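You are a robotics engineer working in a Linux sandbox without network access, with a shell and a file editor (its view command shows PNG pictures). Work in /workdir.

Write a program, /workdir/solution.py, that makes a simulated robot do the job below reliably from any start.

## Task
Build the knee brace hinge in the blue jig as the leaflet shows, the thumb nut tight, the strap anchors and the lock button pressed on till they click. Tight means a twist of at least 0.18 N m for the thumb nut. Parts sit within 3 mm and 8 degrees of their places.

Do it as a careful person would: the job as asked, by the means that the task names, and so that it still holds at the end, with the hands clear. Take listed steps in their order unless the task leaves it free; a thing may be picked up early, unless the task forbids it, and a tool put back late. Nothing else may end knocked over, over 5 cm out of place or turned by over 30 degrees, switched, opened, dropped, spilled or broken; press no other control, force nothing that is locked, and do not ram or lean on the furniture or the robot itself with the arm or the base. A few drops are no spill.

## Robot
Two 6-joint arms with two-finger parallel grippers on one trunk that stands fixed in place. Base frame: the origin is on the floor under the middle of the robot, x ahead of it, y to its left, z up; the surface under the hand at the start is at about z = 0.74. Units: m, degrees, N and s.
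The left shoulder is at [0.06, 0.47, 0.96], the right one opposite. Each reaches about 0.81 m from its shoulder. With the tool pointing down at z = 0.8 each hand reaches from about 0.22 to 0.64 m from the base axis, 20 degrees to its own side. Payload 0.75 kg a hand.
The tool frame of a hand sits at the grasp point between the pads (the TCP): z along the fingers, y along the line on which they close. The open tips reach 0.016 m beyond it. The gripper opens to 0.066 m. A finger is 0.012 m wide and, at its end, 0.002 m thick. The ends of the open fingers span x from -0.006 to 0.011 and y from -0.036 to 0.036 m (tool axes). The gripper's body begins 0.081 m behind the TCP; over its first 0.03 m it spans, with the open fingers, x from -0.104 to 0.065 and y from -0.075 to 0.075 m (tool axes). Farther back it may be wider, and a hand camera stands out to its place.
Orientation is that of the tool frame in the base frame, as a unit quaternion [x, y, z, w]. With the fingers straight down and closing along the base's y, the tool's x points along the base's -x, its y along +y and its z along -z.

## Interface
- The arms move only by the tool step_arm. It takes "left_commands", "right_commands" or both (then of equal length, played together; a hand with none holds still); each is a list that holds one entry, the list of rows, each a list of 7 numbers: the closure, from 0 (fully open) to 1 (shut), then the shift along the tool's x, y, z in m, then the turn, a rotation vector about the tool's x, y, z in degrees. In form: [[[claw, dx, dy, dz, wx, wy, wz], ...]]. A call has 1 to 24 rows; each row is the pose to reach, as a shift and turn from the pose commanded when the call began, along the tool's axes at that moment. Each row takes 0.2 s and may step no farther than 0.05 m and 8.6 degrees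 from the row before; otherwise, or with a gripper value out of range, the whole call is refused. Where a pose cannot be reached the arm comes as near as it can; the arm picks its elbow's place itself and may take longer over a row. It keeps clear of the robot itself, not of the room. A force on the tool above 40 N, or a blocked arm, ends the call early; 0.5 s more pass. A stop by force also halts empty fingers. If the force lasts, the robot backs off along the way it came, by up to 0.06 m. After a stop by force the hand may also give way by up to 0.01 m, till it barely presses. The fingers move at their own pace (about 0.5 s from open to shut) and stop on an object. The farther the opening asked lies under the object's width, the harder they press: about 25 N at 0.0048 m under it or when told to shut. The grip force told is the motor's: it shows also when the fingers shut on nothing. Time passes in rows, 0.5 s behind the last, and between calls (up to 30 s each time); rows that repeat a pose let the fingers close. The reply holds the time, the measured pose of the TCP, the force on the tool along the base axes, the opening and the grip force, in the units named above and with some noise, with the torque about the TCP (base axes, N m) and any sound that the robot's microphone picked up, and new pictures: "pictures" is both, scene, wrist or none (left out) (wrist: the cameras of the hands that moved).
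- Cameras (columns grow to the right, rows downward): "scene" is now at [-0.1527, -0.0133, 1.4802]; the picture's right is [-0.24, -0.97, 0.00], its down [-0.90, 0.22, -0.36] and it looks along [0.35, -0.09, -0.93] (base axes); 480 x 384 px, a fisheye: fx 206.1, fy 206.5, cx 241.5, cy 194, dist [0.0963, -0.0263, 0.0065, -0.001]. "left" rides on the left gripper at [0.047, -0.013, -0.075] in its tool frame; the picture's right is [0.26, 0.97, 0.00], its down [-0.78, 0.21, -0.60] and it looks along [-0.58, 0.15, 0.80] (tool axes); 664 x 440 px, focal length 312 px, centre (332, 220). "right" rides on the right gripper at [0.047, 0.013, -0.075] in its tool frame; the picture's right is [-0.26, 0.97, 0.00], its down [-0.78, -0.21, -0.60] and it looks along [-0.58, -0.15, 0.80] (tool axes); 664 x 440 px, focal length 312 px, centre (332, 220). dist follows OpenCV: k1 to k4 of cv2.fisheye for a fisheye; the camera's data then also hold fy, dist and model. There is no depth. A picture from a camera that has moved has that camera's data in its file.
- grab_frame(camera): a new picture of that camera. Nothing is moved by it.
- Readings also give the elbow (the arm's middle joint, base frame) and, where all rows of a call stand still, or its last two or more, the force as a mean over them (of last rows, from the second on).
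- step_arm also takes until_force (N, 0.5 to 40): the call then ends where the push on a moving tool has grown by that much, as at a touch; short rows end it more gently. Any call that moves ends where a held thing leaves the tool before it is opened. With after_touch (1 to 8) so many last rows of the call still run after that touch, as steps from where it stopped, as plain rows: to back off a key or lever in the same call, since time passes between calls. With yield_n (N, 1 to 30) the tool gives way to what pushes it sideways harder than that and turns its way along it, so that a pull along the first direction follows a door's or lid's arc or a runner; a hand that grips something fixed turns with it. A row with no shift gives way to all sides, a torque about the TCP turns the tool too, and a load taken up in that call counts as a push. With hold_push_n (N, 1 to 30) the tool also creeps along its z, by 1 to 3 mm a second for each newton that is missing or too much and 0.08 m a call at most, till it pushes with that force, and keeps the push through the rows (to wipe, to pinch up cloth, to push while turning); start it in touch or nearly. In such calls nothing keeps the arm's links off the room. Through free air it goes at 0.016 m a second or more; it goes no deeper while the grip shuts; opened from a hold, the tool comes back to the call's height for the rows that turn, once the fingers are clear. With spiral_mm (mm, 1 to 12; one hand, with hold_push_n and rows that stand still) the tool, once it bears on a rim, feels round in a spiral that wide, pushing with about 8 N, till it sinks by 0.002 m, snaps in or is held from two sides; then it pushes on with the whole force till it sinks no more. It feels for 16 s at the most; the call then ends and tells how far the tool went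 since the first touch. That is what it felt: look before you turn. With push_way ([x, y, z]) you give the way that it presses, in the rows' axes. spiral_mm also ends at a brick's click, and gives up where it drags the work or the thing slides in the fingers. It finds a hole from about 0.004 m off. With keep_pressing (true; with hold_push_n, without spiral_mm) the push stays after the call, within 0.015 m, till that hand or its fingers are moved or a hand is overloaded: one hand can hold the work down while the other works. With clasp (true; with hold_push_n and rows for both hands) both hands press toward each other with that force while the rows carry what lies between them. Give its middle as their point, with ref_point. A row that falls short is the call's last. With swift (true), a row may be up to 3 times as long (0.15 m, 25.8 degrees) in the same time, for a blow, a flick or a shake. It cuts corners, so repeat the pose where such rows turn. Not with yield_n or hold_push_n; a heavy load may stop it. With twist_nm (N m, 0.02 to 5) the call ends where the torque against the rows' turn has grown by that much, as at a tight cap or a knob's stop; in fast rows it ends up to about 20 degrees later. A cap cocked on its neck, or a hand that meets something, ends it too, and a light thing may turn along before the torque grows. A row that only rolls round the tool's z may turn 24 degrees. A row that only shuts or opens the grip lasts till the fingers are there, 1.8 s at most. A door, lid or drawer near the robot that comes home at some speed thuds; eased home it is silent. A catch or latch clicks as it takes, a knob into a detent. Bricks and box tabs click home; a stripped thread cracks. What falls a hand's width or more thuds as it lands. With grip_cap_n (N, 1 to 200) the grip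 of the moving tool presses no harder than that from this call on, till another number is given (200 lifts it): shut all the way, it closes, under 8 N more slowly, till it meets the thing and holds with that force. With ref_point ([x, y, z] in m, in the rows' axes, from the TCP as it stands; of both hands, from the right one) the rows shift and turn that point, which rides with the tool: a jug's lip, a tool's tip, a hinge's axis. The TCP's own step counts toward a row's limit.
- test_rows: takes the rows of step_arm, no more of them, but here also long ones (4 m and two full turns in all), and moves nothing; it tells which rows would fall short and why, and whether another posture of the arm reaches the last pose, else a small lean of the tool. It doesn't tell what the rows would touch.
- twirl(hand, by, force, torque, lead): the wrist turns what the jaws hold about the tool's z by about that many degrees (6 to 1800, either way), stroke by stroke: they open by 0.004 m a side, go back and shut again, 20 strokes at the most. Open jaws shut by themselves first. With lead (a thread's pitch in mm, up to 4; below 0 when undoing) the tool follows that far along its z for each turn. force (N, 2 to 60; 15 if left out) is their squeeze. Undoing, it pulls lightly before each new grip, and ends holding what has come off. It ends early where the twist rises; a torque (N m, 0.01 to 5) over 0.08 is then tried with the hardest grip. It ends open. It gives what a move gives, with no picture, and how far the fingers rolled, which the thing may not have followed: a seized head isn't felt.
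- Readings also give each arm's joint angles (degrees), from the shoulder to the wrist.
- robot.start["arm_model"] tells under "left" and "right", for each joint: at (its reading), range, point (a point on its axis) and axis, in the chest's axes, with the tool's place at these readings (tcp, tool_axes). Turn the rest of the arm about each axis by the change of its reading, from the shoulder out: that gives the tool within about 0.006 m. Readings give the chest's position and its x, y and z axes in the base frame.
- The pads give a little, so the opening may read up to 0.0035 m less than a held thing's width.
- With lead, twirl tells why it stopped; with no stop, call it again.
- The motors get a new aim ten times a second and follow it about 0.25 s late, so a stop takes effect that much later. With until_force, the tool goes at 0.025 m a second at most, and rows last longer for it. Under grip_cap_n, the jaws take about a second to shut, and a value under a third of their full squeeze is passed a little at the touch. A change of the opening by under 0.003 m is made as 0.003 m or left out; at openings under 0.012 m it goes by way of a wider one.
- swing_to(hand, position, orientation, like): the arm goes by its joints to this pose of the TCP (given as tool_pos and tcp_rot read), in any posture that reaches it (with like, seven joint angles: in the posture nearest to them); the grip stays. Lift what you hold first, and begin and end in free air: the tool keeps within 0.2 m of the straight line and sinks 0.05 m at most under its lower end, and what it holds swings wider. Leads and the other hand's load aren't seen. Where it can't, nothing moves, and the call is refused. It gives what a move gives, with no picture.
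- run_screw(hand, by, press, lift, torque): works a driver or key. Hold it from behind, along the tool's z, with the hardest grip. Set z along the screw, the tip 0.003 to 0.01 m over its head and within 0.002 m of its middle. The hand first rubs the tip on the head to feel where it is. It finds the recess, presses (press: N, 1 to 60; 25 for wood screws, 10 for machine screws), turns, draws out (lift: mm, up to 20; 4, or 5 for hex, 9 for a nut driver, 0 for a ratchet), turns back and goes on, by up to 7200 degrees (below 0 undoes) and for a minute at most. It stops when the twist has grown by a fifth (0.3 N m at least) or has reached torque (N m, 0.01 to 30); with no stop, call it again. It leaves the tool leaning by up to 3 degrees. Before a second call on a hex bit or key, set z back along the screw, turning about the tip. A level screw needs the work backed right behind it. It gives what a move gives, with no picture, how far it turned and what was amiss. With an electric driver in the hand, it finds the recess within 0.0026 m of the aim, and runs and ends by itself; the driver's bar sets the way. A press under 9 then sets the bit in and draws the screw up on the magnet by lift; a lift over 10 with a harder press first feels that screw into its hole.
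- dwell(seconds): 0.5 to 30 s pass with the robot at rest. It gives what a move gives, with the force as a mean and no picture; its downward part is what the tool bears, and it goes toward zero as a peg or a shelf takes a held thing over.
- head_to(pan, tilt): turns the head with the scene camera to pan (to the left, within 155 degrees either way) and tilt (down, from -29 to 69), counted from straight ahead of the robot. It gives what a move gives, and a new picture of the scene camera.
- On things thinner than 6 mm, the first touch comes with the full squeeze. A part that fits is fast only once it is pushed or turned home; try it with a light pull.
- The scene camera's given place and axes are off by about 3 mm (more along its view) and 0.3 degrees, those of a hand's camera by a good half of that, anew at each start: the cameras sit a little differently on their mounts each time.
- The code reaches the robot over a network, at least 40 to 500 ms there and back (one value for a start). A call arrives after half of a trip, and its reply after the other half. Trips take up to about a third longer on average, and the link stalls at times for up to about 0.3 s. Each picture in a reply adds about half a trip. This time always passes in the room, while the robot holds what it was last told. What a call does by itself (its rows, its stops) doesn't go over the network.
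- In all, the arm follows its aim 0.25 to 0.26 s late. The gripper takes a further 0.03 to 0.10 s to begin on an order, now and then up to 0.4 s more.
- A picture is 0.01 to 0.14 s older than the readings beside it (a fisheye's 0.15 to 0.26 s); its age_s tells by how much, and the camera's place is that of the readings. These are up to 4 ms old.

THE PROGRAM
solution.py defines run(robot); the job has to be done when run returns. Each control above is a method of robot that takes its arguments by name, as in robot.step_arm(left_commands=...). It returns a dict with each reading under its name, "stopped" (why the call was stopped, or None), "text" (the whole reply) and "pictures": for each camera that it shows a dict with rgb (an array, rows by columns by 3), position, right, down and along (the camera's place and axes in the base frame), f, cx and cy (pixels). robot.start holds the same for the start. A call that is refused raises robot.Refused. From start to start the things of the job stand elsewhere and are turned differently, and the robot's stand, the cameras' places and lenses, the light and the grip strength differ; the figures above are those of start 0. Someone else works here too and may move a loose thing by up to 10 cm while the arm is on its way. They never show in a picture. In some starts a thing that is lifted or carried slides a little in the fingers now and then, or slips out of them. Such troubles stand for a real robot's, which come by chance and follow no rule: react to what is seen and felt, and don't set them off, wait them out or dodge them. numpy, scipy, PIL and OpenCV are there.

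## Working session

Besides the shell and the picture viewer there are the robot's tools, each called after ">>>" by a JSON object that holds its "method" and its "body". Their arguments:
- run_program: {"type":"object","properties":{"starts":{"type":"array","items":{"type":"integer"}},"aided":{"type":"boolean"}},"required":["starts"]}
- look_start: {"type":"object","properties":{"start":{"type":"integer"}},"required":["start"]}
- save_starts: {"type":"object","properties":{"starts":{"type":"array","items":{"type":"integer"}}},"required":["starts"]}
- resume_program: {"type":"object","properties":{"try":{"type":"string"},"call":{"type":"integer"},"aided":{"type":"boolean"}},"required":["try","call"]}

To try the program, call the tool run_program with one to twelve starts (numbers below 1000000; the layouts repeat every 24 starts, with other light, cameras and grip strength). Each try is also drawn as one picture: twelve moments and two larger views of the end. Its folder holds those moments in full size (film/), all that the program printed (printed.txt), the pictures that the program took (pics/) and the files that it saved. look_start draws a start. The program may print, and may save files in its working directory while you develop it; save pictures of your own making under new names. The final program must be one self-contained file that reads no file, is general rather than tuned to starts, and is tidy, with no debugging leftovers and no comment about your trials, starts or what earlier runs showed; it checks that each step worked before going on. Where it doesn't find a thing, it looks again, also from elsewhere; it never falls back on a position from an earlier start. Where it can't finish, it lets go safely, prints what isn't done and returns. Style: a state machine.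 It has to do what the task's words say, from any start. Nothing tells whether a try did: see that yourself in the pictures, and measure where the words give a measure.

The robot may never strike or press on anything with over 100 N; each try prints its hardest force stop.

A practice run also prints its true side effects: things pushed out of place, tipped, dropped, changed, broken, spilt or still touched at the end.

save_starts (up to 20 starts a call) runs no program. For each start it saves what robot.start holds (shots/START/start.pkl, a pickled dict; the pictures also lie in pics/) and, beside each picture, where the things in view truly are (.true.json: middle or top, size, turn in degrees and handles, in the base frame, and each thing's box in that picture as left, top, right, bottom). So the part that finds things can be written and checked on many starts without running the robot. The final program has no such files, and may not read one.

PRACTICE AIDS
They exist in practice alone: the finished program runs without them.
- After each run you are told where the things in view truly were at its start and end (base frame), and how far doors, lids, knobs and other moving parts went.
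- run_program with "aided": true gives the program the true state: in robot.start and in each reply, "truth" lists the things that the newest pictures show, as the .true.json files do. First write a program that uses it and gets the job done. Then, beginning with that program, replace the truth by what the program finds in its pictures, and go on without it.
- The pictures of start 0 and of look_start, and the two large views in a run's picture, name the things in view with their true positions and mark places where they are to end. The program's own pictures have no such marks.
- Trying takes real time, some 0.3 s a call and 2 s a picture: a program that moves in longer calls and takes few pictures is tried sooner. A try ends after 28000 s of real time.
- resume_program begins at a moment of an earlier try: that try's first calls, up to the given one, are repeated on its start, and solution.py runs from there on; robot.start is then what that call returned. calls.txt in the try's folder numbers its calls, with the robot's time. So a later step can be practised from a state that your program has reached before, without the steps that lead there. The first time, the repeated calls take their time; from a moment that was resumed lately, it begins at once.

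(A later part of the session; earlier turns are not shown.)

```bash
cd /workdir; cat src/c_vision.py
```

```text
# ---------------------------------------------------------------- pictures and edges

def table_white(rgb):
    """The colour of the table: the bluer ones among the brightest greys."""
    colours = rgb[::4, ::4].reshape(-1, 3) + 1.0
    level = colours.mean(1)
    greys = colours[np.ptp(colours, axis=1) < 0.25 * level]
    greys = greys[greys.mean(1) > 0.75 * np.percentile(greys.mean(1), 97)] if len(greys) else colours
    blueness = greys[:, 2] / greys[:, 0]
    return np.median(greys[blueness >= np.percentile(blueness, 40)], 0)


class Shot:
    """A hand camera's picture with its colours scaled so that the table is white."""

    def __init__(self, picture, white):
        self.f = picture["f"]
        self.centre = np.array([picture["cx"], picture["cy"]]) - 0.5
        self.image = cv2.GaussianBlur(picture["rgb"].astype(np.float32) / np.float32(white), (0, 0), 0.6)
        self.size = np.array(self.image.shape[1::-1])
        self.slopes = None
        self.likenesses = {}

    def project(self, points):
        return points[..., :2] / np.maximum(points[..., 2:], 1e-4) * self.f + self.centre

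    def rays(self, pixels):
        return np.c_[(pixels - self.centre) / self.f, np.ones(len(pixels))]

    def inside(self, pixels, margin=4):
        return ((pixels > margin) & (pixels < self.size - 1 - margin)).all(-1)

    def colours(self, pixels):
        return cv2.remap(self.image, pixels.astype(np.float32), None, cv2.INTER_LINEAR, borderMode=cv2.BORDER_REPLICATE)

    def likeness(self, colour):
        """For every second pixel, how well it has this colour (0 to 1) rather than that of the table or the tray."""
        if colour not in self.likenesses:
            offs = {c: self.image[::2, ::2] - COLOUR_MEAN[c] for c in (colour, COLOUR_INDEX["table"], COLOUR_INDEX["wood"])}
            far = {c: (off @ COLOUR_WEIGHT[c] * off).sum(-1) for c, off in offs.items()}
            self.likenesses[colour] = (far[colour] <= np.min(list(far.values()), 0) + 1) / (1 + np.square(far[colour] / 10))
        return self.likenesses[colour]

    def slope_at(self, pixels):
        if self.slopes is None:
            soft = cv2.GaussianBlur(self.image, (0, 0), 1.5)
            self.slopes = np.dstack([cv2.Sobel(soft, -1, 1, 0, scale=0.5), cv2.Sobel(soft, -1, 0, 1, scale=0.5)])
        index = np.clip(np.rint(pixels).astype(int), 0, self.size - 1)
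        return self.slopes[index[..., 1], index[..., 0]]


def contrast_table():
    """For each pair of colours: the direction that tells them apart best, scaled to 1, and how clear that is."""
    means = np.array([COLOURS[c][:3] for c in COLOURS])
    covs = [np.outer(m, m) * COLOURS[c][3] ** 2 + np.outer(m - m.mean(), m - m.mean()) * 0.15 ** 2
            + np.eye(3) * (0.02 + 0.03 * m.mean()) ** 2 for c, m in zip(COLOURS, means)]
    way, clear = np.zeros((len(means), len(means), 3)), np.zeros((len(means), len(means)))
    for i, j in itertools.permutations(range(len(means)), 2):
        direction = np.linalg.solve(covs[i] + covs[j], means[i] - means[j])
        strength = direction @ (means[i] - means[j]) + 1e-9
        way[i, j] = direction / strength
        noise = 0.012 * norm(way[i, j])
        clear[i, j] = min(1.0, np.sqrt(strength) / 2.5, 0.08 / noise) if strength > 0.8 else 0.0
    return means, np.linalg.inv(covs), way, clear


COLOUR_INDEX = {name: i for i, name in enumerate(COLOURS)}
COLOUR_MEAN, COLOUR_WEIGHT, COLOUR_WAY, COLOUR_CLEAR = contrast_table()


class Sketch:
    """How a list of (solids, pose in the camera) would appear in a shot."""

    def __init__(self, shot, things):
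        self.shot = shot
        self.things = things
        self.pieces = []
        for owner, (solids, place) in enumerate(things):
            for solid in solids:
                corners = apply(place, solid.corners)
                ahead = np.flatnonzero(corners[:, 2] > 0.004)
                if len(ahead) < 3:
                    continue
                pixels = shot.project(corners[ahead])
                low, high = pixels.min(0), pixels.max(0)
                if len(ahead) < len(corners):
                    low, high = low - 2000, high + 2000
                if (high > 0).all() and (low < shot.size).all():
                    self.pieces.append((owner, solid, ahead, pixels, low, high))
        self.colours = np.array([COLOUR_INDEX[p[1].colour] for p in self.pieces] + [COLOUR_INDEX["unknown"]])

    def cast(self, pixels):
        """Index of the piece that each pixel shows (-1 for none), and its depth."""
        rays = self.shot.rays(pixels)
        depth, hit = np.full(len(rays), np.inf), np.full(len(rays), -1)
        u, v = pixels[:, 0], pixels[:, 1]
        for k, (owner, solid, _, _, low, high) in enumerate(self.pieces):
            near = np.flatnonzero((u >= low[0]) & (u <= high[0]) & (v >= low[1]) & (v <= high[1]))
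            if len(near):
                place = self.things[owner][1]
                normals = solid.planes[:, :3] @ place[:3, :3].T
                slope = rays[near] @ normals.T + 1e-12
                reach = (normals @ place[:3, 3] - solid.planes[:, 3]) / slope
                enter = np.where(slope < 0, reach, 0).max(1)
                leave = np.where(slope > 0, reach, np.inf).min(1)
                first = (enter < leave) & (enter > 0) & (enter < depth[near])
                depth[near[first]], hit[near[first]] = enter[first], k
        return hit, depth

    def edges(self, spacing=4.0):
        """Points on the visible outlines of the first thing, where the colour should change."""
        found = [np.zeros((0, 6))]
        place = self.things[0][1]
        for k, (owner, solid, ahead, pixels, _, _) in enumerate(self.pieces):
            if owner > 0 or not solid.seen:
                continue
            hull = cv2.convexHull(pixels.astype(np.float32), returnPoints=False)[:, 0]
            after = np.roll(hull, -1)
            sides = pixels[after] - pixels[hull]
            lengths = np.linalg.norm(sides, axis=1) + 1e-9
            useful = np.minimum(lengths, 700)
            ends = np.cumsum(useful)
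            at = np.arange(spacing / 2, ends[-1], spacing if ends[-1] < 700 else 2 * spacing)
            side = np.searchsorted(ends, at)
            part = 1 - (ends[side] - at) / useful[side]
            first, second = ahead[hull[side]], ahead[after[side]]
            depths = apply(place, solid.corners)[:, 2]
            part = part * depths[first] / (part * depths[first] + (1 - part) * depths[second])
            points = solid.corners[first] * (1 - part[:, None]) + solid.corners[second] * part[:, None]
            normals = (sides / lengths[:, None])[side][:, ::-1] * [1, -1]
            found.append(np.c_[np.full(len(at), k), points, normals])
        found = np.vstack(found)
        found = found[self.shot.inside(self.shot.project(apply(place, found[:, 1:4])))]
        piece, points, normals = found[:, 0].astype(int), apply(place, found[:, 1:4]), found[:, 4:]
        offsets = np.array([-2.5, -0.4, 0.4, 2.5, -6.0, 6.0])
        hit, depth = self.cast((self.shot.project(points) + offsets[:, None, None] * normals).reshape(-1, 2))
        hit, depth = hit.reshape(6, -1), depth.reshape(6, -1)
        colour = self.colours[hit]
        finger = colour == COLOUR_INDEX["finger"]
        keep = (hit[1] == piece) & (colour[2] == colour[3]) & (COLOUR_CLEAR[colour[1], colour[2]] > 0)
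        keep &= (colour[0] == colour[1]) | (COLOUR_CLEAR[colour[0], colour[1]] < 0.5)
        keep &= depth[2] > points[:, 2] - 0.002
        keep &= finger[1] | ~(finger[2] | (finger & (depth < points[:, 2] + 0.004)).any(0))
        return Edges(found[keep, 1:4], normals[keep], colour[1][keep], colour[2][keep])


Edges = namedtuple("Edges", "point normal inner outer")


def unlike(colours, index):
    """Squared distance of colours (points by samples by 3) from the colour expected at each point."""
    off = colours - COLOUR_MEAN[index][:, None]
    return (off @ COLOUR_WEIGHT[index] * off).sum(-1)


def find_edges(shot, edges, pixels, reach):
    """Along each normal: the offset of the best-fitting colour step, and how convincing it is (0 to 1)."""
    reach = np.broadcast_to(reach, len(pixels))
    span = int(np.ceil(reach.max())) + 4
    offsets = np.arange(-span, span + 0.1, 0.5)
    line = pixels[:, None] + offsets[:, None] * edges.normal[:, None]
    along = edges.normal[:, None, ::-1] * [1, -1]
    profile = (shot.colours(line) + shot.colours(line + along) + shot.colours(line - along)) / 3
    value = np.einsum("nkc,nc->nk", profile, COLOUR_WAY[edges.inner, edges.outer])
    step = (value[:, 2:-8] + value[:, 3:-7] - value[:, 7:-3] - value[:, 8:-2]) / 2
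    offsets = offsets[5:-5]
    fitting = 1 / (1 + (unlike(profile[:, :-10], edges.inner) + unlike(profile[:, 10:], edges.outer)) / 25)
    peak = np.zeros(step.shape, bool)
    peak[:, 1:-1] = (step[:, 1:-1] >= step[:, :-2]) & (step[:, 1:-1] > step[:, 2:])
    quality = np.clip(step / 0.45, 0, 1) * np.minimum(1.4 * fitting, 1) * peak * (step > 0.1)
    best = np.clip((quality * np.exp(-np.square(offsets / reach[:, None]))).argmax(1), 1, len(offsets) - 2)
    rows = np.arange(len(best))
    before, here, after = step[rows, best - 1], step[rows, best], step[rows, best + 1]
    fine = np.clip(0.5 * (before - after) / np.minimum(before - 2 * here + after, -1e-6), -0.5, 0.5)
    offset = offsets[best] + 0.5 * fine
    return offset, quality[rows, best] * (np.abs(offset) < 1.3 * reach)


def best_shift(shot, edges, pixels, reach):
    """The shift of the whole sketch, up to reach pixels, that lays its edges on the picture's."""
    pick = np.arange(0, len(pixels), max(1, len(pixels) // 250))
    pattern = -np.einsum("nd,nc->ndc", edges.normal[pick], COLOUR_WAY[edges.inner[pick], edges.outer[pick]]).reshape(-1, 6)
    steps = np.arange(-(reach // 2) * 2, reach + 1, 2.0)
    shifts = np.array(list(itertools.product(steps, steps)))
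    response = np.einsum("snk,nk->sn", shot.slope_at(pixels[pick] + shifts[:, None]), pattern.astype(np.float32))
    score = np.clip(response, -0.2, 0.6) @ COLOUR_CLEAR[edges.inner[pick], edges.outer[pick]]
    return shifts[(score * (1 - 0.15 * (shifts ** 2).sum(1) / reach ** 2)).argmax()]


def pixel_slopes(shot, points):
    """How the pixels of points (camera frame) move with a shift and a turn of them about the camera."""
    x, y, z = points.T
    zero = np.zeros(len(z))
    by_shift = (shot.f / z)[:, None, None] * np.stack([np.c_[zero + 1, zero, -x / z], np.c_[zero, zero + 1, -y / z]], 1)
    return np.concatenate([by_shift, np.cross(points[:, None], by_shift)], 2)


# place: the thing's pose in the camera. A step d from there costs d' weight d / 2 - pull' d.
# support: the share of its edges that the picture bears out. count: how many of those there are.
Fit = namedtuple("Fit", "place weight pull support count")


def fit_thing(shot, solids, start, prior, others, carried=()):
    """Lay a thing's edges on the picture, from the pose start with covariance prior. Carried things move with it."""
    place, stiffness = start, np.linalg.inv(prior)
    edges, reach = None, None
    for stage, narrowing in enumerate((None, 1.0, 0.8, 0.55, 0.35, 0.2)):
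        if stage in (0, 4) or norm(gap(place, sketched)[:3]) > 0.002 or norm(gap(place, sketched)[3:]) > 0.03:
            sketched = place
            edges = Sketch(shot, [(solids, place)] + [(s, place @ p) for s, p in carried] + others).edges()
        if len(edges.point) < 10:
            return Fit(place, np.zeros((6, 6)), np.zeros(6), 0.0, 0.0)
        points = apply(place, edges.point)
        pixels = shot.project(points)
        slopes = pixel_slopes(shot, points) @ lever(-place[:3, 3])
        if stage == 0:
            mean = slopes.mean(0)
            doubt = mean @ prior @ mean.T
            reach = min(11.0, 3 * np.sqrt(np.einsum("ndi,ij,ndj->", slopes, prior, slopes) / len(pixels) / 2))
            if np.trace(doubt) > 8:
                shift = best_shift(shot, edges, pixels, min(70, 2.2 * np.sqrt(np.trace(doubt))))
                place = nudge(place, prior @ mean.T @ np.linalg.solve(doubt + np.eye(2), shift))
                off_mean = slopes - mean
                reach = min(reach, 4 + 2.5 * np.sqrt(np.einsum("ndi,ij,ndj->", off_mean, prior, off_mean) / len(pixels) / 2))
            continue
        now = max(2.5, reach * narrowing)
        offset, quality = find_edges(shot, edges, pixels, now)
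        per_mm = shot.f * MM / points[:, 2]
        clear = COLOUR_CLEAR[edges.inner, edges.outer]
        noise = np.hypot(0.25 * now, 0.2 * per_mm)
        weights = quality * clear / (noise ** 2 + offset ** 2)
        rows = np.c_[np.einsum("nd,ndk->nk", edges.normal, slopes), np.hypot(0.25, 0.1 * per_mm)]
        weight, pull = rows.T @ (rows * weights[:, None]), rows.T @ (weights * offset)
        swelling = weight[:6, 6] / (weight[6, 6] + 1)
        weight, pull = weight[:6, :6] - np.outer(swelling, weight[6, :6]), pull[:6] - swelling * pull[6]
        step = np.linalg.solve(weight + stiffness, pull + stiffness @ gap(start, place))
        place, pull = nudge(place, step), pull - weight @ step
    good = clear @ ((quality > 0.25) & (np.abs(offset - rows[:, :6] @ step) < 0.9 + 0.25 * per_mm))
    size = np.ptp(edges.point, axis=0).max() + 0.005
    softer = np.linalg.inv(np.eye(6) + weight @ spread(0.1 * MM, 0.15 * MM / size))
    return Fit(place, softer @ weight, softer @ pull, good / (clear.sum() + 2), good)


# ---------------------------------------------------------------- finding things

class Pattern:
    """Points on a thing's top with their colours, and points just beside it, all from the centre of its main colour."""

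    def __init__(self, solids):
        solids = [solid for solid in solids if solid.colour not in ("alu", "hole")]
        corners = np.vstack([solid.corners for solid in solids])
        cell = max(0.7 * MM, np.ptp(corners, axis=0).max() / 250)
        origin = corners[:, :2].min(0) - 14 * cell
        owner = np.zeros((np.ptp(corners[:, :2], axis=0) / cell + 29).astype(int)[::-1], np.uint8)
        solids = sorted(solids, key=lambda solid: solid.corners[:, 2].max())
        for k, solid in enumerate(solids):
            fill_hull(owner, (solid.corners[:, :2] - origin) / cell, k + 1)
        tops = np.array([0] + [solid.corners[:, 2].max() for solid in solids])
        colours = np.array([0] + [COLOUR_INDEX[solid.colour] for solid in solids])

        def some(mask, count):
            cells = np.argwhere(mask)
            cells = cells[np.random.default_rng(0).permutation(len(cells))[:count]]
            return cells[:, ::-1] * cell + origin, owner[tuple(cells.T)]

        inner, which = some((owner > 0) & (grown(owner, 2) == 255 - grown(255 - owner, 2)), 70)
        self.colours = colours[which]
        self.main = np.bincount(self.colours[self.colours != COLOUR_INDEX["steel"]]).argmax()
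        self.centre = next(solid for solid in solids if COLOUR_INDEX[solid.colour] == self.main).corners.mean(0) * [1, 1, 0]
        self.inner = np.c_[inner, tops[which]] - self.centre
        beside = some((grown(owner, 8) > 0) & (grown(owner, 4) == 0), 40)[0]
        self.beside = [np.c_[beside, np.full(len(beside), z)] - self.centre for z in (0, np.median(self.inner[:, 2]))]


class Lie:
    """A way in which a part rests on level ground. place is the part's pose as seen from its pattern."""

    def __init__(self, name, tipped, spun):
        kind, turned = KINDS[name], pose(rotation=turn([tipped * DEG, 0, 0]) @ rot_z(spun * DEG))
        skin = np.vstack([solid.skin(2.5 * MM) for solid in kind.solids])
        turned = raised(turned, -apply(turned, skin)[:, 2].min())
        self.name, self.tipped = name, tipped
        self.pattern = Pattern([Solid(apply(turned, solid.corners) / MM, solid.colour) for solid in kind.solids])
        self.place = shifted(turned, -self.pattern.centre)
        self.underside = skin[apply(turned, skin)[:, 2] < (2.5 if tipped else 0.1) * MM]
        self.yaws = (np.arange(-84, 85, 12) if "bar" in name else np.arange(0, 360 if tipped % 180 else kind.period or 1, 12)) * DEG


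LIES = {name: [Lie(name, *angles) for angles in [(0, 0), *FALLEN.get(name, ())]] for name, kind in KINDS.items() if kind.grips}


def underside(name, place):
    """Points all over the side on which a part at this pose rests."""
    return apply(place, max(LIES[name], key=lambda lie: lie.place[2, :3] @ place[2, :3]).underside)


def spot(shot, camera, hidden, pattern, places, yaws):
    """Of level poses at these places and yaws, the best-looking ones that lie apart, as (score, pose)."""
    view = inverse(camera)

    def sample(points, colour):
        pixels = shot.project(points)
        index = np.clip(pixels / 2, 0, np.array(hidden.shape[::-1]) - 1).astype(int)
        unseen = hidden[index[..., 1], index[..., 0]] | ~shot.inside(pixels, 1) | (points[..., 2] < 0.02)
        return np.where(unseen, 0.25, shot.likeness(colour)[index[..., 1], index[..., 0]])

    centres = apply(view, places)
    probes = pattern.inner[pattern.colours == pattern.main][:12] @ view[:3, :3].T
    likely = sample(centres[:, None] + probes, pattern.main).mean(1) > 0.33
    places, centres = places[likely], centres[likely]
    scores = np.zeros((len(places), len(yaws)))
    for k, yaw in enumerate(yaws):
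        axes = (view[:3, :3] @ rot_z(yaw)).T
        for colour in np.unique(pattern.colours):
            scores[:, k] += sample(centres[:, None] + pattern.inner[pattern.colours == colour] @ axes, colour).sum(1)
        spill = np.minimum(*[sample(centres[:, None] + points @ axes, pattern.main) for points in pattern.beside])
        scores[:, k] = scores[:, k] / len(pattern.inner) - spill.mean(1)
    found = []
    while len(found) < 5 and scores.size and scores.max() > 0.3:
        at, k = np.unravel_index(scores.argmax(), scores.shape)
        found.append((scores[at, k], pose(places[at], rot_z(yaws[k]))))
        scores[np.linalg.norm(places - places[at], axis=1) < 0.022] = 0
    return found


def find_board(picture, board, tint):
    """The pose of the bluish (tint 1) or brownish (-1) oblong board in the head's picture, or None."""
    cell, white = 0.003, table_white(picture["rgb"])
    low, high = board.corners.min(0), board.corners.max(0)
    size = (np.rint((high - low)[1::-1] / cell / 2).astype(int) * 2 + 1)
    lens = np.array([[picture["f"], 0, picture["cx"] - 0.5], [0, picture["fy"], picture["cy"] - 0.5], [0, 0, 1]])
    cells = np.dstack(np.meshgrid(np.arange(-90, 91), np.arange(-170, 171), [0], indexing="ij")) * cell
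    best = (0.35, None)
    for yaw in np.arange(-20, 20.5, 1) * DEG:
        places = apply(pose([0.55, 0, TABLE_Z + 0.7 * high[2]], rot_z(yaw)), cells)
        seen = apply(inverse(picture_pose(picture)), places)
        pixels = cv2.fisheye.distortPoints(seen[..., :2] / seen[..., 2:], lens, np.array(picture["dist"], float))
        colours = cv2.remap(picture["rgb"], pixels.astype(np.float32), None, cv2.INTER_LINEAR) / white
        tinted = np.clip(tint * (colours[..., 2] - colours[..., 0]) / 0.25 - 0.2, 0, 1)
        inner, outer = (cv2.boxFilter(tinted, -1, tuple(s.tolist()), normalize=False) for s in (size, size + 12))
        score = (inner - 1.5 * (outer - inner)) / size.prod()
        if score.max() > best[0]:
            centre = places[np.unravel_index(score.argmax(), score.shape)] - rot_z(yaw) @ (low + high) / 2
            best = (score.max(), pose([*centre[:2], TABLE_Z], rot_z(yaw)))
    return best[1]


def picture_pose(picture):
    axes = np.array([picture["right"], picture["down"], picture["along"]]).T
    return pose(picture["position"], Rotation.from_matrix(axes).as_matrix())
```

```bash
cd /workdir; cat src/d_arm_model.py src/e_belief.py src/g_scene.py
```

```text
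# ---------------------------------------------------------------- the arms' geometry

UPPER_ARM, FOREARM, HAND, FULL_OPENING = 0.3059, 0.3, 0.2, 0.066
# The joint angles that plans keep within. The wrist stays bent one way: the arm can't follow a path through straight.
JOINT_LOW = np.array([-170, -85, 19, -140, 15, -165])
JOINT_HIGH = np.array([170, 81.7, 160, 140, 120, 165])
JOINT_ZERO = np.array([0, 11.31, -11.31, 0, 0, 0]) * DEG


def shoulder(hand):
    return np.array([0.06, 0.47 * SIDE[hand], 0.96])


def camera_mount(hand):
    side = SIDE[hand]
    right, along = np.array([0.2563 * side, 0.9666, 0]), np.array([-0.5769, 0.1523 * side, 0.8025])
    axes = Rotation.from_matrix(np.c_[right, np.cross(along, right), along]).as_matrix()
    return pose([0.0471, -0.0125 * side, -0.0753], axes)


def forward(hand, q):
    """The tool's pose at these joint angles, and how a step of it follows from a step of the joints."""
    side = SIDE[hand]
    axes = ([0, 0, -side], [0, 1, 0], [0, 1, 0], [0, 0, -side], [0, 1, 0], [0, 0, -side])
    links = (0, UPPER_ARM, FOREARM, 0, 0, HAND)
    rotation, point, joints = np.eye(3), shoulder(hand), []
    for axis, angle, link in zip(axes, q, links):
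        joints.append((point, rotation @ axis))
        rotation = rotation @ turn(np.multiply(axis, angle))
        point = point + rotation[:, 2] * link
    points, ways = np.array(joints).transpose(1, 0, 2)
    return pose(point, rotation), np.c_[np.cross(ways, point - points), ways].T


def joints_for(hand, tool):
    """The joint angles for a tool pose, with the elbow up and the wrist bent the usual way."""
    side = SIDE[hand]
    wrist = tool[:3, 3] - HAND * tool[:3, 2] - shoulder(hand)
    length = min(norm(wrist), UPPER_ARM + FOREARM - 1e-6)
    heading = np.arctan2(wrist[1], wrist[0])
    elbow = np.arccos(np.clip((length ** 2 - UPPER_ARM ** 2 - FOREARM ** 2) / (2 * UPPER_ARM * FOREARM), -1, 1))
    lift = np.arctan2(norm(wrist[:2]), wrist[2]) - np.arctan2(FOREARM * np.sin(elbow), UPPER_ARM + FOREARM * np.cos(elbow))
    rest = (rot_z(heading) @ rot_y(lift + elbow)).T @ tool[:3, :3]
    roll, bend, spin = np.arctan2(rest[1, 2], rest[0, 2]), np.arccos(np.clip(rest[2, 2], -1, 1)), np.arctan2(rest[2, 1], -rest[2, 0])
    return np.array([-side * heading, lift, elbow, -side * roll, bend, -side * spin])


def weight_torques(hand, q):
    """About what the arm's own weight asks of each joint."""
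    tool, slopes = forward(hand, q)
    torques = slopes.T @ lever(-0.11 * tool[:3, 2]).T @ [0, 0, -9.0, 0, 0, 0]
    return torques + np.array([0, 3.8 * np.sin(q[1]), 0, 0, 0, 0]) + np.array([0, 1.4, 1.4, 0, 0, 0]) * np.sin(q[1] + q[2])


def leaning(heading, tilt):
    """The tool's orientation with the fingers leaning toward heading by tilt, and closing level."""
    return rot_z(heading) @ rot_y(-tilt) @ np.diag([-1.0, 1.0, -1.0])


def heading_to(hand, point):
    return np.arctan2(point[1] - shoulder(hand)[1], point[0] - shoulder(hand)[0])


# ---------------------------------------------------------------- where everything is believed to be

class Belief:
    """One Kalman filter over the arms' reading errors, the cameras' mounts and the poses of all things."""

    def __init__(self):
        self.cov = np.zeros((0, 0))
        self.members = []

    def enrol(self, member, cov):
        first = len(self.cov)
        self.cov = np.pad(self.cov, (0, len(cov)))
        self.cov[first:, first:] = cov
        self.members.append(member)
        return slice(first, len(self.cov))

    def restart(self, rows, cov):
        self.cov[rows] = 0
        self.cov[:, rows] = 0
        self.cov[rows, rows] = cov

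    def relation(self, frame, thing):
        """The thing's pose in a frame, and how a step of that follows from the unknowns."""
        outer, inner = frame.world(), thing.world()
        slopes = thing.slopes(inner[:3, 3]) - frame.slopes(inner[:3, 3])
        return inverse(outer) @ inner, both_halves(outer[:3, :3].T) @ slopes

    def expect(self, frame, thing):
        place, slopes = self.relation(frame, thing)
        return place, slopes @ self.cov @ slopes.T

    def surprise(self, camera, thing, fit):
        """Squared distance, in standard deviations, of a fit from what was expected."""
        place, cov = self.expect(camera, thing)
        pull = fit.pull + fit.weight @ gap(fit.place, place)
        step = cov @ np.linalg.solve(np.eye(6) + fit.weight @ cov, pull)
        return step @ np.linalg.solve(cov, step)

    def absorb(self, camera, thing, fit):
        total = np.zeros(len(self.cov))
        for _ in range(2):
            place, slopes = self.relation(camera, thing)
            gain = self.cov @ slopes.T @ np.linalg.inv(np.eye(6) + fit.weight @ slopes @ self.cov @ slopes.T)
            step = gain @ (fit.pull + fit.weight @ (gap(fit.place, place) + slopes @ total)) - total
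            for member in self.members:
                member.correct(step[member.rows])
            total += step
        self.cov = self.cov - gain @ fit.weight @ slopes @ self.cov
        self.cov = (self.cov + self.cov.T) / 2


class Frame:
    """A pose that rides with a parent, or stands in the base frame."""

    def __init__(self, belief, parent, local, cov):
        self.belief, self.parent, self.local = belief, parent, local
        self.rows = belief.enrol(self, cov)

    def outer(self):
        return self.parent.world() if self.parent else np.eye(4)

    def world(self):
        return self.outer() @ self.local

    def slopes(self, point):
        result = self.parent.slopes(point) if self.parent else np.zeros((6, len(self.belief.cov)))
        result[:, self.rows] = lever(point - self.world()[:3, 3]) @ both_halves(self.outer()[:3, :3])
        return result

    def correct(self, step):
        self.local = nudge(self.local, step)

    def loosen(self, cov):
        self.belief.cov[self.rows, self.rows] += cov


class Thing(Frame):
    """play is the covariance of how it may have moved unseen."""

    def __init__(self, belief, name, parent, local, cov, play):
        super().__init__(belief, parent, local, cov)
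        self.name, self.kind, self.play = name, KINDS[name], play
        self.lost = False

    def put(self, parent, local, cov, play):
        self.parent, self.local, self.play, self.lost = parent, local, play, False
        self.kind = KINDS[self.name]
        self.belief.restart(self.rows, cov)

    def hand_over(self, parent):
        """From now on it rides with another parent."""
        self.local, slopes = self.belief.relation(parent, self)
        self.parent = parent
        self.belief.cov[self.rows] = slopes @ self.belief.cov
        self.belief.cov[:, self.rows] = self.belief.cov @ slopes.T


class Tool:
    """The true pose of a hand, from the joint angles that go with its reading.

    The errors are: each joint's zero, the give of four joints under the arm's weight, the place of the arm's base,
    that of the hand on the wrist, and a rest that is forgotten as the hand moves on.
    """

    REST = spread(0.5 * MM, 0.14 * DEG)

    def __init__(self, belief, hand, q):
        self.belief, self.hand, self.q = belief, hand, q
        sizes = np.r_[np.array([0.7, 1.0, 1.5, 2.5, 2.0, 2.0]) * DEG, np.array([0.05, 0.1, 0.5, 0.5]) * DEG,
                      [1 * MM] * 3, [0.15 * DEG] * 3, [1 * MM] * 3, [0.4 * DEG] * 3, np.sqrt(np.diag(self.REST))]
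        self.errors = np.zeros(len(sizes))
        self.rows = belief.enrol(self, np.diag(sizes ** 2))
        self.cached = None

    def model(self, q):
        """The true pose at these joint angles, and how a step of it follows from the errors."""
        tool, joints = forward(self.hand, q + self.errors[:6])
        load = (weight_torques(self.hand, q) - [0, 8.5, 3.8, 0, 0, 0])[1:5]
        slopes = np.c_[joints, joints[:, 1:5] * load, lever(tool[:3, 3] - shoulder(self.hand)), both_halves(tool[:3, :3]), np.eye(6)]
        return nudge(tool, slopes[:, 6:] @ self.errors[6:]), slopes

    def joints(self, tool):
        """The joint angles that would be read with the hand truly at this pose."""
        aim = tool
        for _ in range(3):
            q = joints_for(self.hand, aim) - self.errors[:6]
            aim = nudge(tool, -self.model(q)[1][:, 6:] @ self.errors[6:])
        return q

    def world(self):
        self.cached = self.cached or self.model(self.q)
        return self.cached[0]

    def slopes(self, point):
        result = np.zeros((6, len(self.belief.cov)))
        result[:, self.rows] = lever(point - self.world()[:3, 3]) @ self.cached[1]
        return result

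    def correct(self, step):
        self.errors = self.errors + step
        self.cached = None

    def follow(self, q):
        moved = gap(forward(self.hand, q)[0], forward(self.hand, self.q)[0])
        self.q, self.cached = q, None
        self.forget(np.exp(-norm(moved[:3]) / 0.06 - norm(moved[3:]) / 0.5 - 0.01))

    def forget(self, keep):
        rest = slice(self.rows.stop - 6, self.rows.stop)
        self.errors[-6:] *= keep
        self.belief.cov[rest] *= keep
        self.belief.cov[:, rest] *= keep
        self.belief.cov[rest, rest] += (1 - keep ** 2) * self.REST
        self.cached = None


# ---------------------------------------------------------------- keeping track of the table by sight

def level(shift, yaw):
    """Covariance for a thing that lies flat."""
    return spread(shift, 0.05 * DEG, yaw, 0.15 * MM)


LOOSE, LEANING = level(4 * MM, 8 * DEG), spread(4 * MM, 6 * DEG, 8 * DEG)
NEARLY_ROUND = ("hub", "plate")
Find = namedtuple("Find", "name place leans fit")


def has_room(relief, find):
    return relief.buried(find.name, find.place, 5 * MM if find.leans else 2 * MM) < 0.12


class Scene:
    def __init__(self, robot):
        self.belief = Belief()
        self.arms = {hand: Arm(robot, self.belief, hand) for hand in HANDS}
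        self.things = []
        self.jig = self.tray = None

    def add(self, name, parent, local, cov, play):
        self.things.append(Thing(self.belief, name, parent, local, cov, play))
        return self.things[-1]

    def calibrate(self, arm, shot):
        """Find how the camera sits on its mount from the outline of the fingers."""
        solids = [Solid(apply(place, solid.corners) / MM, solid.colour, solid.seen) for finger, place in arm.fingers() for solid in finger]
        wall = [([prism("table", oblong(3000, 3000), 500, 510, seen=False)], np.eye(4))]
        place, cov = self.belief.expect(arm.camera, arm.tool)
        fit = fit_thing(shot, solids, place, 2 * cov, wall)
        if fit.support > 0.35:
            self.belief.absorb(arm.camera, arm.tool, fit)
        return fit.support > 0.35

    def fit(self, arm, shot, solids, start, prior, thing=None, steady=False):
        """Fit solids in a shot amid all else. With steady, what stands on the table moves along with them."""
        view = inverse(arm.camera.world())
        hands = [(solids, view @ other.tool.world() @ place) for other in self.arms.values()
                 for solids, place in other.fingers() + [(PALM, np.eye(4))] * (other is not arm)]
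        rest = [other for other in self.things if other is not thing and not other.lost]
        hands += [(other.kind.solids, view @ other.world()) for other in rest if isinstance(other.parent, Tool)]
        standing = [(other.kind.solids, view @ other.world()) for other in rest if not isinstance(other.parent, Tool)]
        standing.append((TABLE, view @ pose([0.69, 0, TABLE_Z])))
        if not steady:
            return fit_thing(shot, solids, start, prior, hands + standing)
        back = inverse(view @ thing.world())
        return fit_thing(shot, solids, start, prior, hands, [(other, back @ place) for other, place in standing])

    def see_fixture(self, arm, shot, fixture):
        """Take the camera's pose from the jig or the tray."""
        place, cov = self.belief.expect(arm.camera, fixture)
        corners = apply(place, fixture.kind.solids[0].corners)
        if (shot.inside(shot.project(corners)) & (corners[:, 2] > 0.02)).sum() < 4:
            return False
        turning = both_halves(np.eye(3)) @ lever(place[:3, 3])
        prior = 2 * cov + turning @ spread(0.7 * MM, 0.3 * DEG) @ turning.T
        fits = [self.fit(arm, shot, fixture.kind.solids, place, prior, fixture, True)]
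        draws = np.random.default_rng(0).multivariate_normal(np.zeros(6), cov + turning @ spread(1 * MM, 0.5 * DEG) @ turning.T, 6)
        for draw in draws:
            if fits[-1].support > 0.6 or not fits[0].count or fits[0].support > 0.45 and np.trace(cov[3:, 3:]) < DEG ** 2:
                break
            fits.append(self.fit(arm, shot, fixture.kind.solids, nudge(place, draw), prior + cov, fixture, True))
        fit = max(fits, key=lambda f: f.support)
        LOG(f"  {arm.hand} {fixture.name} {fit.support:.2f} n{fit.count:.0f} tries {len(fits)}", shot, arm, fixture, fit)
        if fit.support < 0.42 or fit.count < 25:
            return False
        if self.belief.surprise(arm.camera, fixture, fit) > 25:
            arm.tool.forget(0.0)
            fixture.loosen(fixture.play)
        self.belief.absorb(arm.camera, fixture, fit)
        return True

    def see(self, arm, shot, thing, least=0.5, farthest=np.inf):
        """Update a part's pose. Tells whether it is about where it was believed to be."""
        place, cov = self.belief.expect(arm.camera, thing)
        axes = both_halves(arm.camera.world()[:3, :3].T @ thing.outer()[:3, :3])
        play = axes @ thing.play @ axes.T
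        fit = self.fit(arm, shot, thing.kind.solids, place, 2 * cov + 0.02 * play, thing)
        if fit.support < 0.75:
            wide = self.fit(arm, shot, thing.kind.solids, place, 2 * cov + play, thing)
            fit = wide if wide.count > 1.1 * fit.count and wide.support > fit.support else fit
        if thing.name in NEARLY_ROUND and thing.parent is None:
            fit = self.best_turn(arm, shot, thing.kind, fit, 2 * cov + play, thing)
        LOG(f"  {arm.hand} {thing.name} {fit.support:.2f} n{fit.count:.0f}", shot, arm, thing, fit)
        if fit.support < least or fit.count < 8 or norm(gap(fit.place, place)[:3]) > farthest:
            return False
        if self.belief.surprise(arm.camera, thing, fit) > 20:
            thing.loosen(thing.play + np.diag([0, 0, 0, 0, 0, yaw_of(inverse(place) @ fit.place) ** 2]))
        self.belief.absorb(arm.camera, thing, fit)
        return True

    def best_turn(self, arm, shot, kind, fit, prior, thing=None):
        """A thing that is nearly round may fit better when turned."""
        turned = [self.fit(arm, shot, kind.solids, fit.place @ yawed(angle * DEG), prior, thing) for angle in range(18, 360, 18)]
        best = max(turned, key=lambda other: other.support)
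        return best if best.support > fit.support + 0.02 else fit

    def photograph(self, arm):
        shot = arm.shot()
        shot.anchored = any([self.see_fixture(arm, shot, fixture) for fixture in (self.jig, self.tray)])
        return shot

    def look(self, arm, *things):
        shot = self.photograph(arm)
        return [self.see(arm, shot, thing) for thing in things]

    def hidden(self, arm, shot):
        """For every second pixel, whether the camera's own fingers are in the way."""
        mask = np.zeros(shot.image[::2, ::2].shape[:2], np.uint8)
        fingers = [(solids, inverse(arm.camera.local) @ place) for solids, place in arm.fingers()]
        for piece in Sketch(shot, fingers).pieces:
            fill_hull(mask, piece[3] / 2, 1)
        return grown(mask, 3) > 0

    def spots(self, arm, shot, lie, fallen):
        """Where a part seems to lie in this way, as (score, pose of its pattern). A fallen one may lie on other things."""
        camera, places = arm.camera.world(), grid((0.3, 0.9), (-0.64, 0.64), 0.004, TABLE_Z)
        places[:, 2] = Relief(self.standing()).heights(places, 0)
        seen = apply(inverse(camera), places)
        taken = Relief([thing for thing in self.standing() if thing.name == lie.name or not fallen]).heights(places, 5) > TABLE_Z + MM
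        places = places[shot.inside(shot.project(seen)) & (seen[:, 2] > 0.03) & (np.linalg.norm(seen, axis=1) < 0.5) & ~taken]
        return spot(shot, camera, self.hidden(arm, shot), lie.pattern, places, lie.yaws)

    def make_out(self, arm, shot, lie, centre, fallen):
        """How a part lies about this centre, flat or leaning on something; or None."""
        name, kind, camera, relief = lie.name, KINDS[lie.name], arm.camera.world(), Relief(self.standing())
        view, place, finds = inverse(camera), centre @ lie.place, []
        axes = both_halves(view[:3, :3]) @ lever((place - centre)[:3, 3])
        uneven = np.ptp(relief.heights(underside(name, place), 3)) > MM
        for leans in (False, True) if fallen and uneven else (False,):
            prior = axes @ (spread(5 * MM, 0.7 * DEG, 8 * DEG, 1.5 * MM) + leans * LEANING) @ axes.T
            fit = self.fit(arm, shot, kind.solids, view @ (relief.resting(name, place) if leans else place), prior)
            if name in NEARLY_ROUND and fit.support > 0.5:
                fit = self.best_turn(arm, shot, kind, fit, prior)
            seen = camera @ fit.place @ inverse(lie.place)
            find = Find(name, (seen if leans else pose([*seen[:2, 3], centre[2, 3]], rot_z(yaw_of(seen)))) @ lie.place, leans, fit)
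            LOG(f"  ? {name} {lie.tipped} {find.place[:3, 3].round(3)} yaw {yaw_of(seen) / DEG:.0f} leans {leans} support {fit.support:.2f} n{fit.count:.0f} room {has_room(relief, find)}" if fit.support > 0.5 else None)
            if fit.support > (0.6 if fit.count > 40 else 0.72) and has_room(relief, find):
                finds.append(find)
        return max(finds, key=lambda find: find.fit.count * (find.fit.support - 0.1 * find.leans), default=None)

    def discover(self, arm, shot, names, fallen):
        """Parts of these names that lie in plain view, best first."""
        hidden, finds = self.hidden(arm, shot), []
        for lie in [lie for name in sorted(names) for lie in LIES[name] if fallen or not lie.tipped]:
            for score, centre in self.spots(arm, shot, lie, fallen):
                if find := self.make_out(arm, shot, lie, centre, fallen):
                    outline = shot.project(apply(find.fit.place, np.vstack([solid.corners for solid in KINDS[lie.name].solids])))
                    cells = np.clip(outline / 2, 0, np.array(hidden.shape[::-1]) - 1).astype(int)
                    plain = np.mean(shot.inside(outline) & ~hidden[cells[:, 1], cells[:, 0]])
                    LOG(f"    score {score:.2f} plain {plain:.2f}")
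                    if plain > (0.8 if find.fit.support < 0.9 else 0.4 if fallen and find.fit.count > 45 else 0.7):
                        finds.append((find.fit.support + 0.3 * score, find))
        return [find for _, find in sorted(finds, key=lambda entry: -entry[0])]

    def take_stock(self, arm, shot, wanted, fallen=False):
        """Add to the known things those of the wanted names (a list, with repeats) that this shot shows."""
        wanted = list(wanted)
        for thing in self.things:
            if thing.lost and thing.name in wanted and self.see(arm, shot, thing, 0.72, 8 * MM):
                thing.lost = False
                wanted.remove(thing.name)
        for find in self.discover(arm, shot, set(wanted), fallen):
            if find.name in wanted and has_room(Relief(self.standing()), find):
                wanted.remove(find.name)
                thing = self.add(find.name, None, find.place, level(0.02, 10 * DEG) + find.leans * LEANING, LEANING if find.leans else LOOSE)
                self.belief.absorb(arm.camera, thing, find.fit)
                LOG(f"  + {find.name} {thing.world()[:3, 3].round(3)} {yaw_of(thing.world()) / DEG:.0f} leans {find.leans} {tilt_of(thing.world()) / DEG:.0f}", shot, arm, thing, find.fit)

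    def standing(self, *but):
        return [thing for thing in self.things if not (thing.lost or thing in but or isinstance(thing.parent, Tool))]


def grid(xs, ys, step, z):
    return np.array([(x, y, z) for x in np.arange(*xs, step) for y in np.arange(*ys, step)])
```

```bash
cd /workdir; cat src/h_plan.py
```

```text
# ---------------------------------------------------------------- choosing grips

GRIP_POINT = np.array([3.9, 0, 11]) * MM
FINGER_SKIN = {side: np.vstack([solid.skin(spacing * MM) for solid, spacing in zip(FINGERS[side], (2, 6, 10))]) for side in (1, -1)}
BODY_SKIN = np.vstack([solid.skin(15 * MM) for solid in PALM + LENS])
LET_GO, NUT_OPENING, PRESS_OPENING = 3 * MM, 48 * MM, 13 * MM


def hand_skin(opening):
    return np.vstack([BODY_SKIN] + [FINGER_SKIN[side] + [0, side * opening / 2, 0] for side in (1, -1)])


class Relief:
    """The heights of all that stands on the table, a cell for each mm."""

    CORNER, SIZE, UNIT = np.array([0.2, -0.75]), np.array([800, 1500]), 0.5 * MM

    def __init__(self, things):
        self.maps = {0: np.zeros(self.SIZE[::-1], np.uint8)}
        pieces = [apply(thing.world(), solid.corners) for thing in things for solid in thing.kind.solids]
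        for corners in sorted(pieces, key=lambda corners: corners[:, 2].max()):
            height = int(np.clip((corners[:, 2].max() - TABLE_Z) / self.UNIT + 0.5, 0, 255))
            fill_hull(self.maps[0], (corners[:, :2] - self.CORNER) / MM, height)

    def heights(self, points, margin):
        """The top of all that is within margin mm of each point, seen from above."""
        if margin not in self.maps:
            self.maps[margin] = grown(self.maps[0], margin)
        x, y = np.clip(np.rint((points[:, :2] - self.CORNER) / MM), 0, self.SIZE - 1).astype(int).T
        return TABLE_Z + self.maps[margin][y, x] * self.UNIT

    def rise(self, points, margin):
        return (self.heights(points, margin) - points[:, 2]).max()

    def buried(self, name, place, depth):
        """The share of a part's underside that would be deeper than this inside other things."""
        under = underside(name, place)
        return np.mean(self.heights(under, 0) - under[:, 2] > depth)

    def resting(self, name, place):
        """How a part comes to lie when let go here: on the plane that clears everything and is lowest under its middle."""
        under = underside(name, place)
        middle = under.mean(0)
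        rows = np.c_[np.ones(len(under)), (under - middle)[:, :2]]
        height, along_x, along_y = linprog([1, 0, 0], -rows, -self.heights(under, 0), bounds=[(0, 2), (-0.7, 0.7), (-0.7, 0.7)]).x
        return pose([*middle[:2], height], turn(np.arctan([along_y, -along_x, 0]))) @ shifted(place, -middle)


def within_reach(arm, tool):
    q = arm.tool.joints(tool) / DEG
    return (q > JOINT_LOW - 3).all() and (q < JOINT_HIGH + 0.3).all()


def posture_cost(arm, tool, depth=0.0):
    """How awkward it is for an arm to come to this pose, the last depth of the way straight down; infinite if it can't.

    An elbow that has to bend on that last way sticks at first, which takes the hand out of line.
    """
    postures = []
    for up, back in ((0, 0), (depth / 2, 0), (depth, 0), (depth + 0.025, 0), (depth + 0.05, 0.035)):
        postures.append((joints_for(arm.hand, backed(tool, up, back)) - arm.tool.errors[:6]) / DEG)
        if (postures[-1] < JOINT_LOW).any() or (postures[-1] > JOINT_HIGH).any():
            return np.inf
    _, lift, elbow, roll, bend, spin = np.transpose(postures)
    near_limits = np.square(np.maximum(0, [(lift - 75) / 3.5, (42 - elbow) / 9, (28 - bend) / 6])).sum(0)
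    return np.mean(near_limits + (roll / 90) ** 2 + (spin / 90) ** 2) + 4 * (elbow[:3].max() - elbow[2])


def alike(place, kind):
    """The poses in which a thing of this kind looks as it does at place."""
    return [place @ yawed(angle * DEG) for angle in range(0, 360, kind.period or 8)]


def best_pick(arm, relief, places, hold, width):
    """Of the poses that stand for the part, the one to take it by: (cost, pose, opening)."""
    best = (np.inf, None, None)
    for place in places:
        cost = posture_cost(arm, place @ hold)
        for room in (6, 3.5) if cost < best[0] else ():
            opening = min(FULL_OPENING, width + 2 * room * MM)
            points = apply(place @ hold, hand_skin(opening))
            if relief.rise(points, 1) < 0:
                near = sum(np.clip(relief.rise(points, margin) / MM + 1, 0, 4) for margin in (3, 5)) / 2
                best = min(best, (cost + near + (6 - room) / 2, place, opening), key=lambda option: option[0])
    return best


def best_seat(arm, relief, seats, hold, width, step):
    """Of the poses that stand for the seat, the one to set the part in: (cost, pose, height at which to let go)."""
    best = (np.inf, None, None)
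    for seat in seats:
        cost = posture_cost(arm, seat @ hold, step.gate * MM)
        if cost < best[0]:
            points = apply(seat @ hold, np.vstack([hand_skin(width), hand_skin(min(FULL_OPENING, width + 2 * LET_GO))]))
            drop = max(0.0, relief.rise(points, 2) + 1 * MM)
            if drop <= step.fall * MM:
                best = min(best, (cost + drop / 0.003 + (drop / 0.008) ** 2, seat, drop), key=lambda option: option[0])
    return best


# hold: the tool's pose in the part's frame. start, seat: the part's pose at both ends.
# skew: by how much the closing fingers turn the part. deeper: how much farther down the fingertips feel for the ground.
Plan = namedtuple("Plan", "cost arm hold width start skew deeper opening seat drop")


def grips_of(kind, tipped):
    """The grips on a part that lies tipped by so many degrees, as (grip, shallower, deeper).

    One that is thin, or that lies on its side or on its head, is taken by the very ends of the fingers.
    """
    if tipped > 45:
        return [(grip, shallower * MM, 0.0) for grip in kind.grips for shallower in (2, 4)]
    ends = [((way, x, y, 7.6, width), 0.0, 2.5 * MM) for way, x, y, z, width in kind.grips if z < 7.6]
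    return [(grip, 0.0, 0.0) for grip in kind.grips] + ends


def hold_of(grip, tilt, shallower):
    return pose(np.array(grip[1:4]) * MM, leaning(grip[0] * DEG, tilt * DEG)) @ pose(-GRIP_POINT - [0, 0, shallower])


def plan_move(arms, relief, kind, start, seat, step, skews=(0,)):
    """The best way for one of these arms to take a part from start to the seat of a step; or None."""
    best, least, tipped = None, np.inf, tilt_of(start) / DEG
    starts, seats = alike(start, kind), alike(seat, kind)
    tilts = [tilt for tilt in range(7, 240, 4) if max(abs(tilt - tipped), abs(tilt - tilt_of(seat) / DEG)) < 56]
    for (grip, shallower, deeper), arm, tilt, skew in itertools.product(grips_of(kind, tipped), arms, tilts, skews):
        hold, width = hold_of(grip, tilt, shallower), grip[4]
        cost = max(abs(tilt - tipped * (tipped > 45)), 15) / 12 + norm(np.subtract(grip, kind.grips[0])[1:]) / 18 + abs(skew) / 3 + 20 * bool(deeper) + shallower / MM
        if cost >= least or skew and (tipped > 10 or any(grip[1:3])):
            continue
        seat_cost, seat, drop = best_seat(arm, relief, seats, hold, width * MM, step)
        if cost + seat_cost < least:
            pick_cost, start, opening = best_pick(arm, relief, starts, yawed(skew * DEG) @ hold, (width + abs(skew) / 2) * MM)
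            if cost + seat_cost + pick_cost < least:
                least = cost + seat_cost + pick_cost
                best = Plan(least, arm, hold, width * MM, start, skew * DEG, deeper, opening, seat, drop)
    return best


def plan_relay(arms, relief, part, seat, step, spots):
    """The first half of the best way by one of these spots, where the part is set down and taken anew; or None.

    A part that has fallen over may be left there on its side.
    """
    best, kind, start = (np.inf, None), part.kind, part.world()
    lies = LIES[part.name]["pin" in part.name:2] if tilt_of(start) > 45 * DEG else LIES[part.name][:1]
    turns = [yawed(angle * DEG) @ lie.place for lie in lies for angle in (range(0, 360, 30) if lie.tipped else range(0, kind.period or 1, 15))]
    outline = np.vstack([solid.skin(5 * MM) for solid in kind.solids])
    for spot in [spot @ turned for spot in spots for turned in turns]:
        second = relief.rise(apply(spot, outline), 6) < 1 * MM and plan_move(arms, relief, kind, spot, seat, step)
        first = second and second.cost < best[0] and plan_move(arms, relief, kind, start, spot, step._replace(gate=0, fall=3), (0, -10, 10, -20, 20))
        if first and first.cost + second.cost < best[0]:
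            best = (first.cost + second.cost, first)
    return best[1]


def sweep(arm, relief, tool, centre, sense, opening):
    """How far a hand can swivel about the upright through centre, to the left (sense 1) or to the right (-1)."""
    skin = hand_skin(opening)
    for steps in range(14):
        turned = swivelled(tool, centre, sense * steps * 4 * DEG)
        if posture_cost(arm, turned) > 3.5 or relief.rise(apply(turned, skin), 1) > 0:
            break
    return (steps - 1) * 4 * DEG


# hold: the tool's pose at the beginning of a stroke, from the nut's middle along the base's axes.
Stroke = namedtuple("Stroke", "arm hold angle")


def plan_stroke(arms, relief, nut):
    """The longest stroke by which one of these arms can turn the nut at this pose."""
    strokes = []
    for arm, tilt in itertools.product(arms, range(30, 56, 5)):
        centre = nut[:3, 3]
        tool = pose(centre + [0, 0, 20 * MM], leaning(heading_to(arm.hand, centre), tilt * DEG)) @ pose(-GRIP_POINT)
        left, right = (sweep(arm, relief, tool, centre, sense, NUT_OPENING) for sense in (1, -1))
        strokes.append(Stroke(arm, shifted(swivelled(tool, centre, left), -centre), left + right))
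    return max(strokes, key=lambda stroke: stroke.angle)


# The lowest corners of the fingertips when the hand leans.
TIP_CORNER = np.array([8.8, 0, 16]) * MM
Press = namedtuple("Press", "cost arm hold")
Drag = namedtuple("Drag", "cost arm hold shift")


def plan_press(arms, relief, place):
    """How to set the fingertips on a part at this pose, on both sides of its hole; or None."""
    presses = []
    for arm, way, tilt in itertools.product(arms, range(0, 360, 15), range(15, 56, 4)):
        hold = pose([0, 0, 15 * MM], leaning(way * DEG, tilt * DEG)) @ pose(-TIP_CORNER)
        cost = posture_cost(arm, place @ hold) + tilt / 12
        if cost < np.inf and relief.rise(apply(raised(place, -2 * MM) @ hold, hand_skin(PRESS_OPENING)), 4) < 0:
            presses.append(Press(cost, arm, hold))
    return min(presses, key=lambda press: press.cost, default=None)


def easy_to_take(arms, relief, kind, place):
    return any(best_pick(arm, relief, alike(place, kind), hold_of(grip, tilt, shallower), grip[4] * MM)[0] < 7
               for (grip, shallower, _), arm, tilt in itertools.product(grips_of(kind, tilt_of(place) / DEG), arms, (19, 35, 51)))


def plan_drag(arms, relief, part):
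    """How to slide a part the shortest way, with the fingertips on its top, to where it is easy to take; or None."""
    start, own, skin = part.world(), Relief([part]), hand_skin(0)
    under = underside(part.name, start)
    middle, jammed = under.mean(0), max(0.02, relief.buried(part.name, start, 2 * MM))
    ends = [rot_z(yaw_of(start)) @ [x * s, y * t, 0] * MM for x in (0, 12, 25, 45) for y in (0, 20, 45, 80, 120, 160) for s, t in SIGNS]
    for end in sorted(np.unique(ends, axis=0), key=norm)[1:]:
        shifts, way, drags = np.linspace(0, end, 8), end / norm(end), []
        if (any(relief.buried(part.name, shifted(start, shift), 2 * MM) > jammed for shift in shifts)
                or not easy_to_take(arms, relief, part.kind, shifted(start, end))):
            continue
        ahead = (under - middle) @ way
        for share, arm, swivel, tilt in itertools.product((0, 0.4, 0.74), arms, range(-60, 61, 15), range(15, 60, 4)):
            spot = under[np.abs(ahead - share * ahead.max()) < 3 * MM].mean(0)
            spot[2] = own.heights(spot[None], 0)[0]
            tool = pose(spot, leaning(heading_to(arm.hand, spot) + swivel * DEG, tilt * DEG)) @ pose(-TIP_CORNER)
            cost = posture_cost(arm, tool) + posture_cost(arm, shifted(tool, end)) - 3 * share
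            topples = max(0.55 * (spot - middle)[2] + 1.5 * MM, 9 * MM * bool(share)) > (1 - share) * ahead.max()
            points = apply(raised(tool, 1 * MM), skin)
            if cost < np.inf and not topples and own.rise(points, 3) < 0 and all(relief.rise(points + shift, 3) < 0 for shift in shifts):
                drags.append(Drag(cost, arm, inverse(start) @ tool, end + 3 * MM * way))
        if drags:
            return min(drags, key=lambda drag: drag.cost)
    return None


# ---------------------------------------------------------------- the leaflet

# A part's seat (mm): x and y in the frame of the part of step `on` (None: the jig), and z over the table.
# gate: how high above its seat it first meets a pin or a hole. within: how well it has to be in line there.
# short: how far short of that to aim, since a soft arm slides away from the robot on what it touches.
# askew: by how many degrees the part may lean and still go on.
# fall: from how far above its seat it may be left to slide down. home: how much lower it is then screwed or pressed.
Step = namedtuple("Step", "name on x y z gate within short askew fall home", defaults=[0])
HUB, THIGH_BAR, CALF_BAR, PLATE = 5, 7, 9, 11
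STEPS = [Step("cuff", None, 0, y, top, 9, 0.9, 0.3, 2, 4) for y, top in NESTS] + [
    Step("pad", None, 0, 0, 12.2, 16.3, 0.9, 0, 2, 11),
    Step("hub", None, 0, 0, 22.2, 33.4, 0.8, 0, 2, 3),
    Step("washer", HUB, 0, 0, 28, 40, 0.55, 1.2, 8, 16),
    Step("thigh bar", HUB, 0, 0, 31, 37, 0.55, 0.4, 2, 8),
    Step("washer", HUB, 0, 0, 35, 33, 0.55, 1.2, 8, 16),
    Step("calf bar", HUB, 0, 0, 38, 30, 0.55, 1.2, 2, 8),
    Step("washer", HUB, 0, 0, 42, 26, 0.55, 1.2, 8, 16),
    Step("plate", HUB, 0, 0, 45, 23, 0.55, 0, 2, 6),
    Step("green pin", PLATE, *PIN_HOLES["green pin"], 28.1, 25, 0.5, 0.2, 2, 12),
    Step("red pin", PLATE, *PIN_HOLES["red pin"], 28.1, 25, 0.5, 0.2, 2, 12),
    Step("nut", HUB, 0, 0, 60.3, 7.7, 0.5, 0.6, 2, 2, 7.3),
    Step("button", THIGH_BAR, 0, 55, 33, 7, 0.7, 0.5, 2, 2, 2),
] + [Step("anchor", k, 0, 0, top + 14, 8, 0.7, 0.7, 2, 2, 2) for k, (_, top) in enumerate(NESTS)]
BAR_CUFFS = {"thigh bar": (0, 1), "calf bar": (2, 3)}
```

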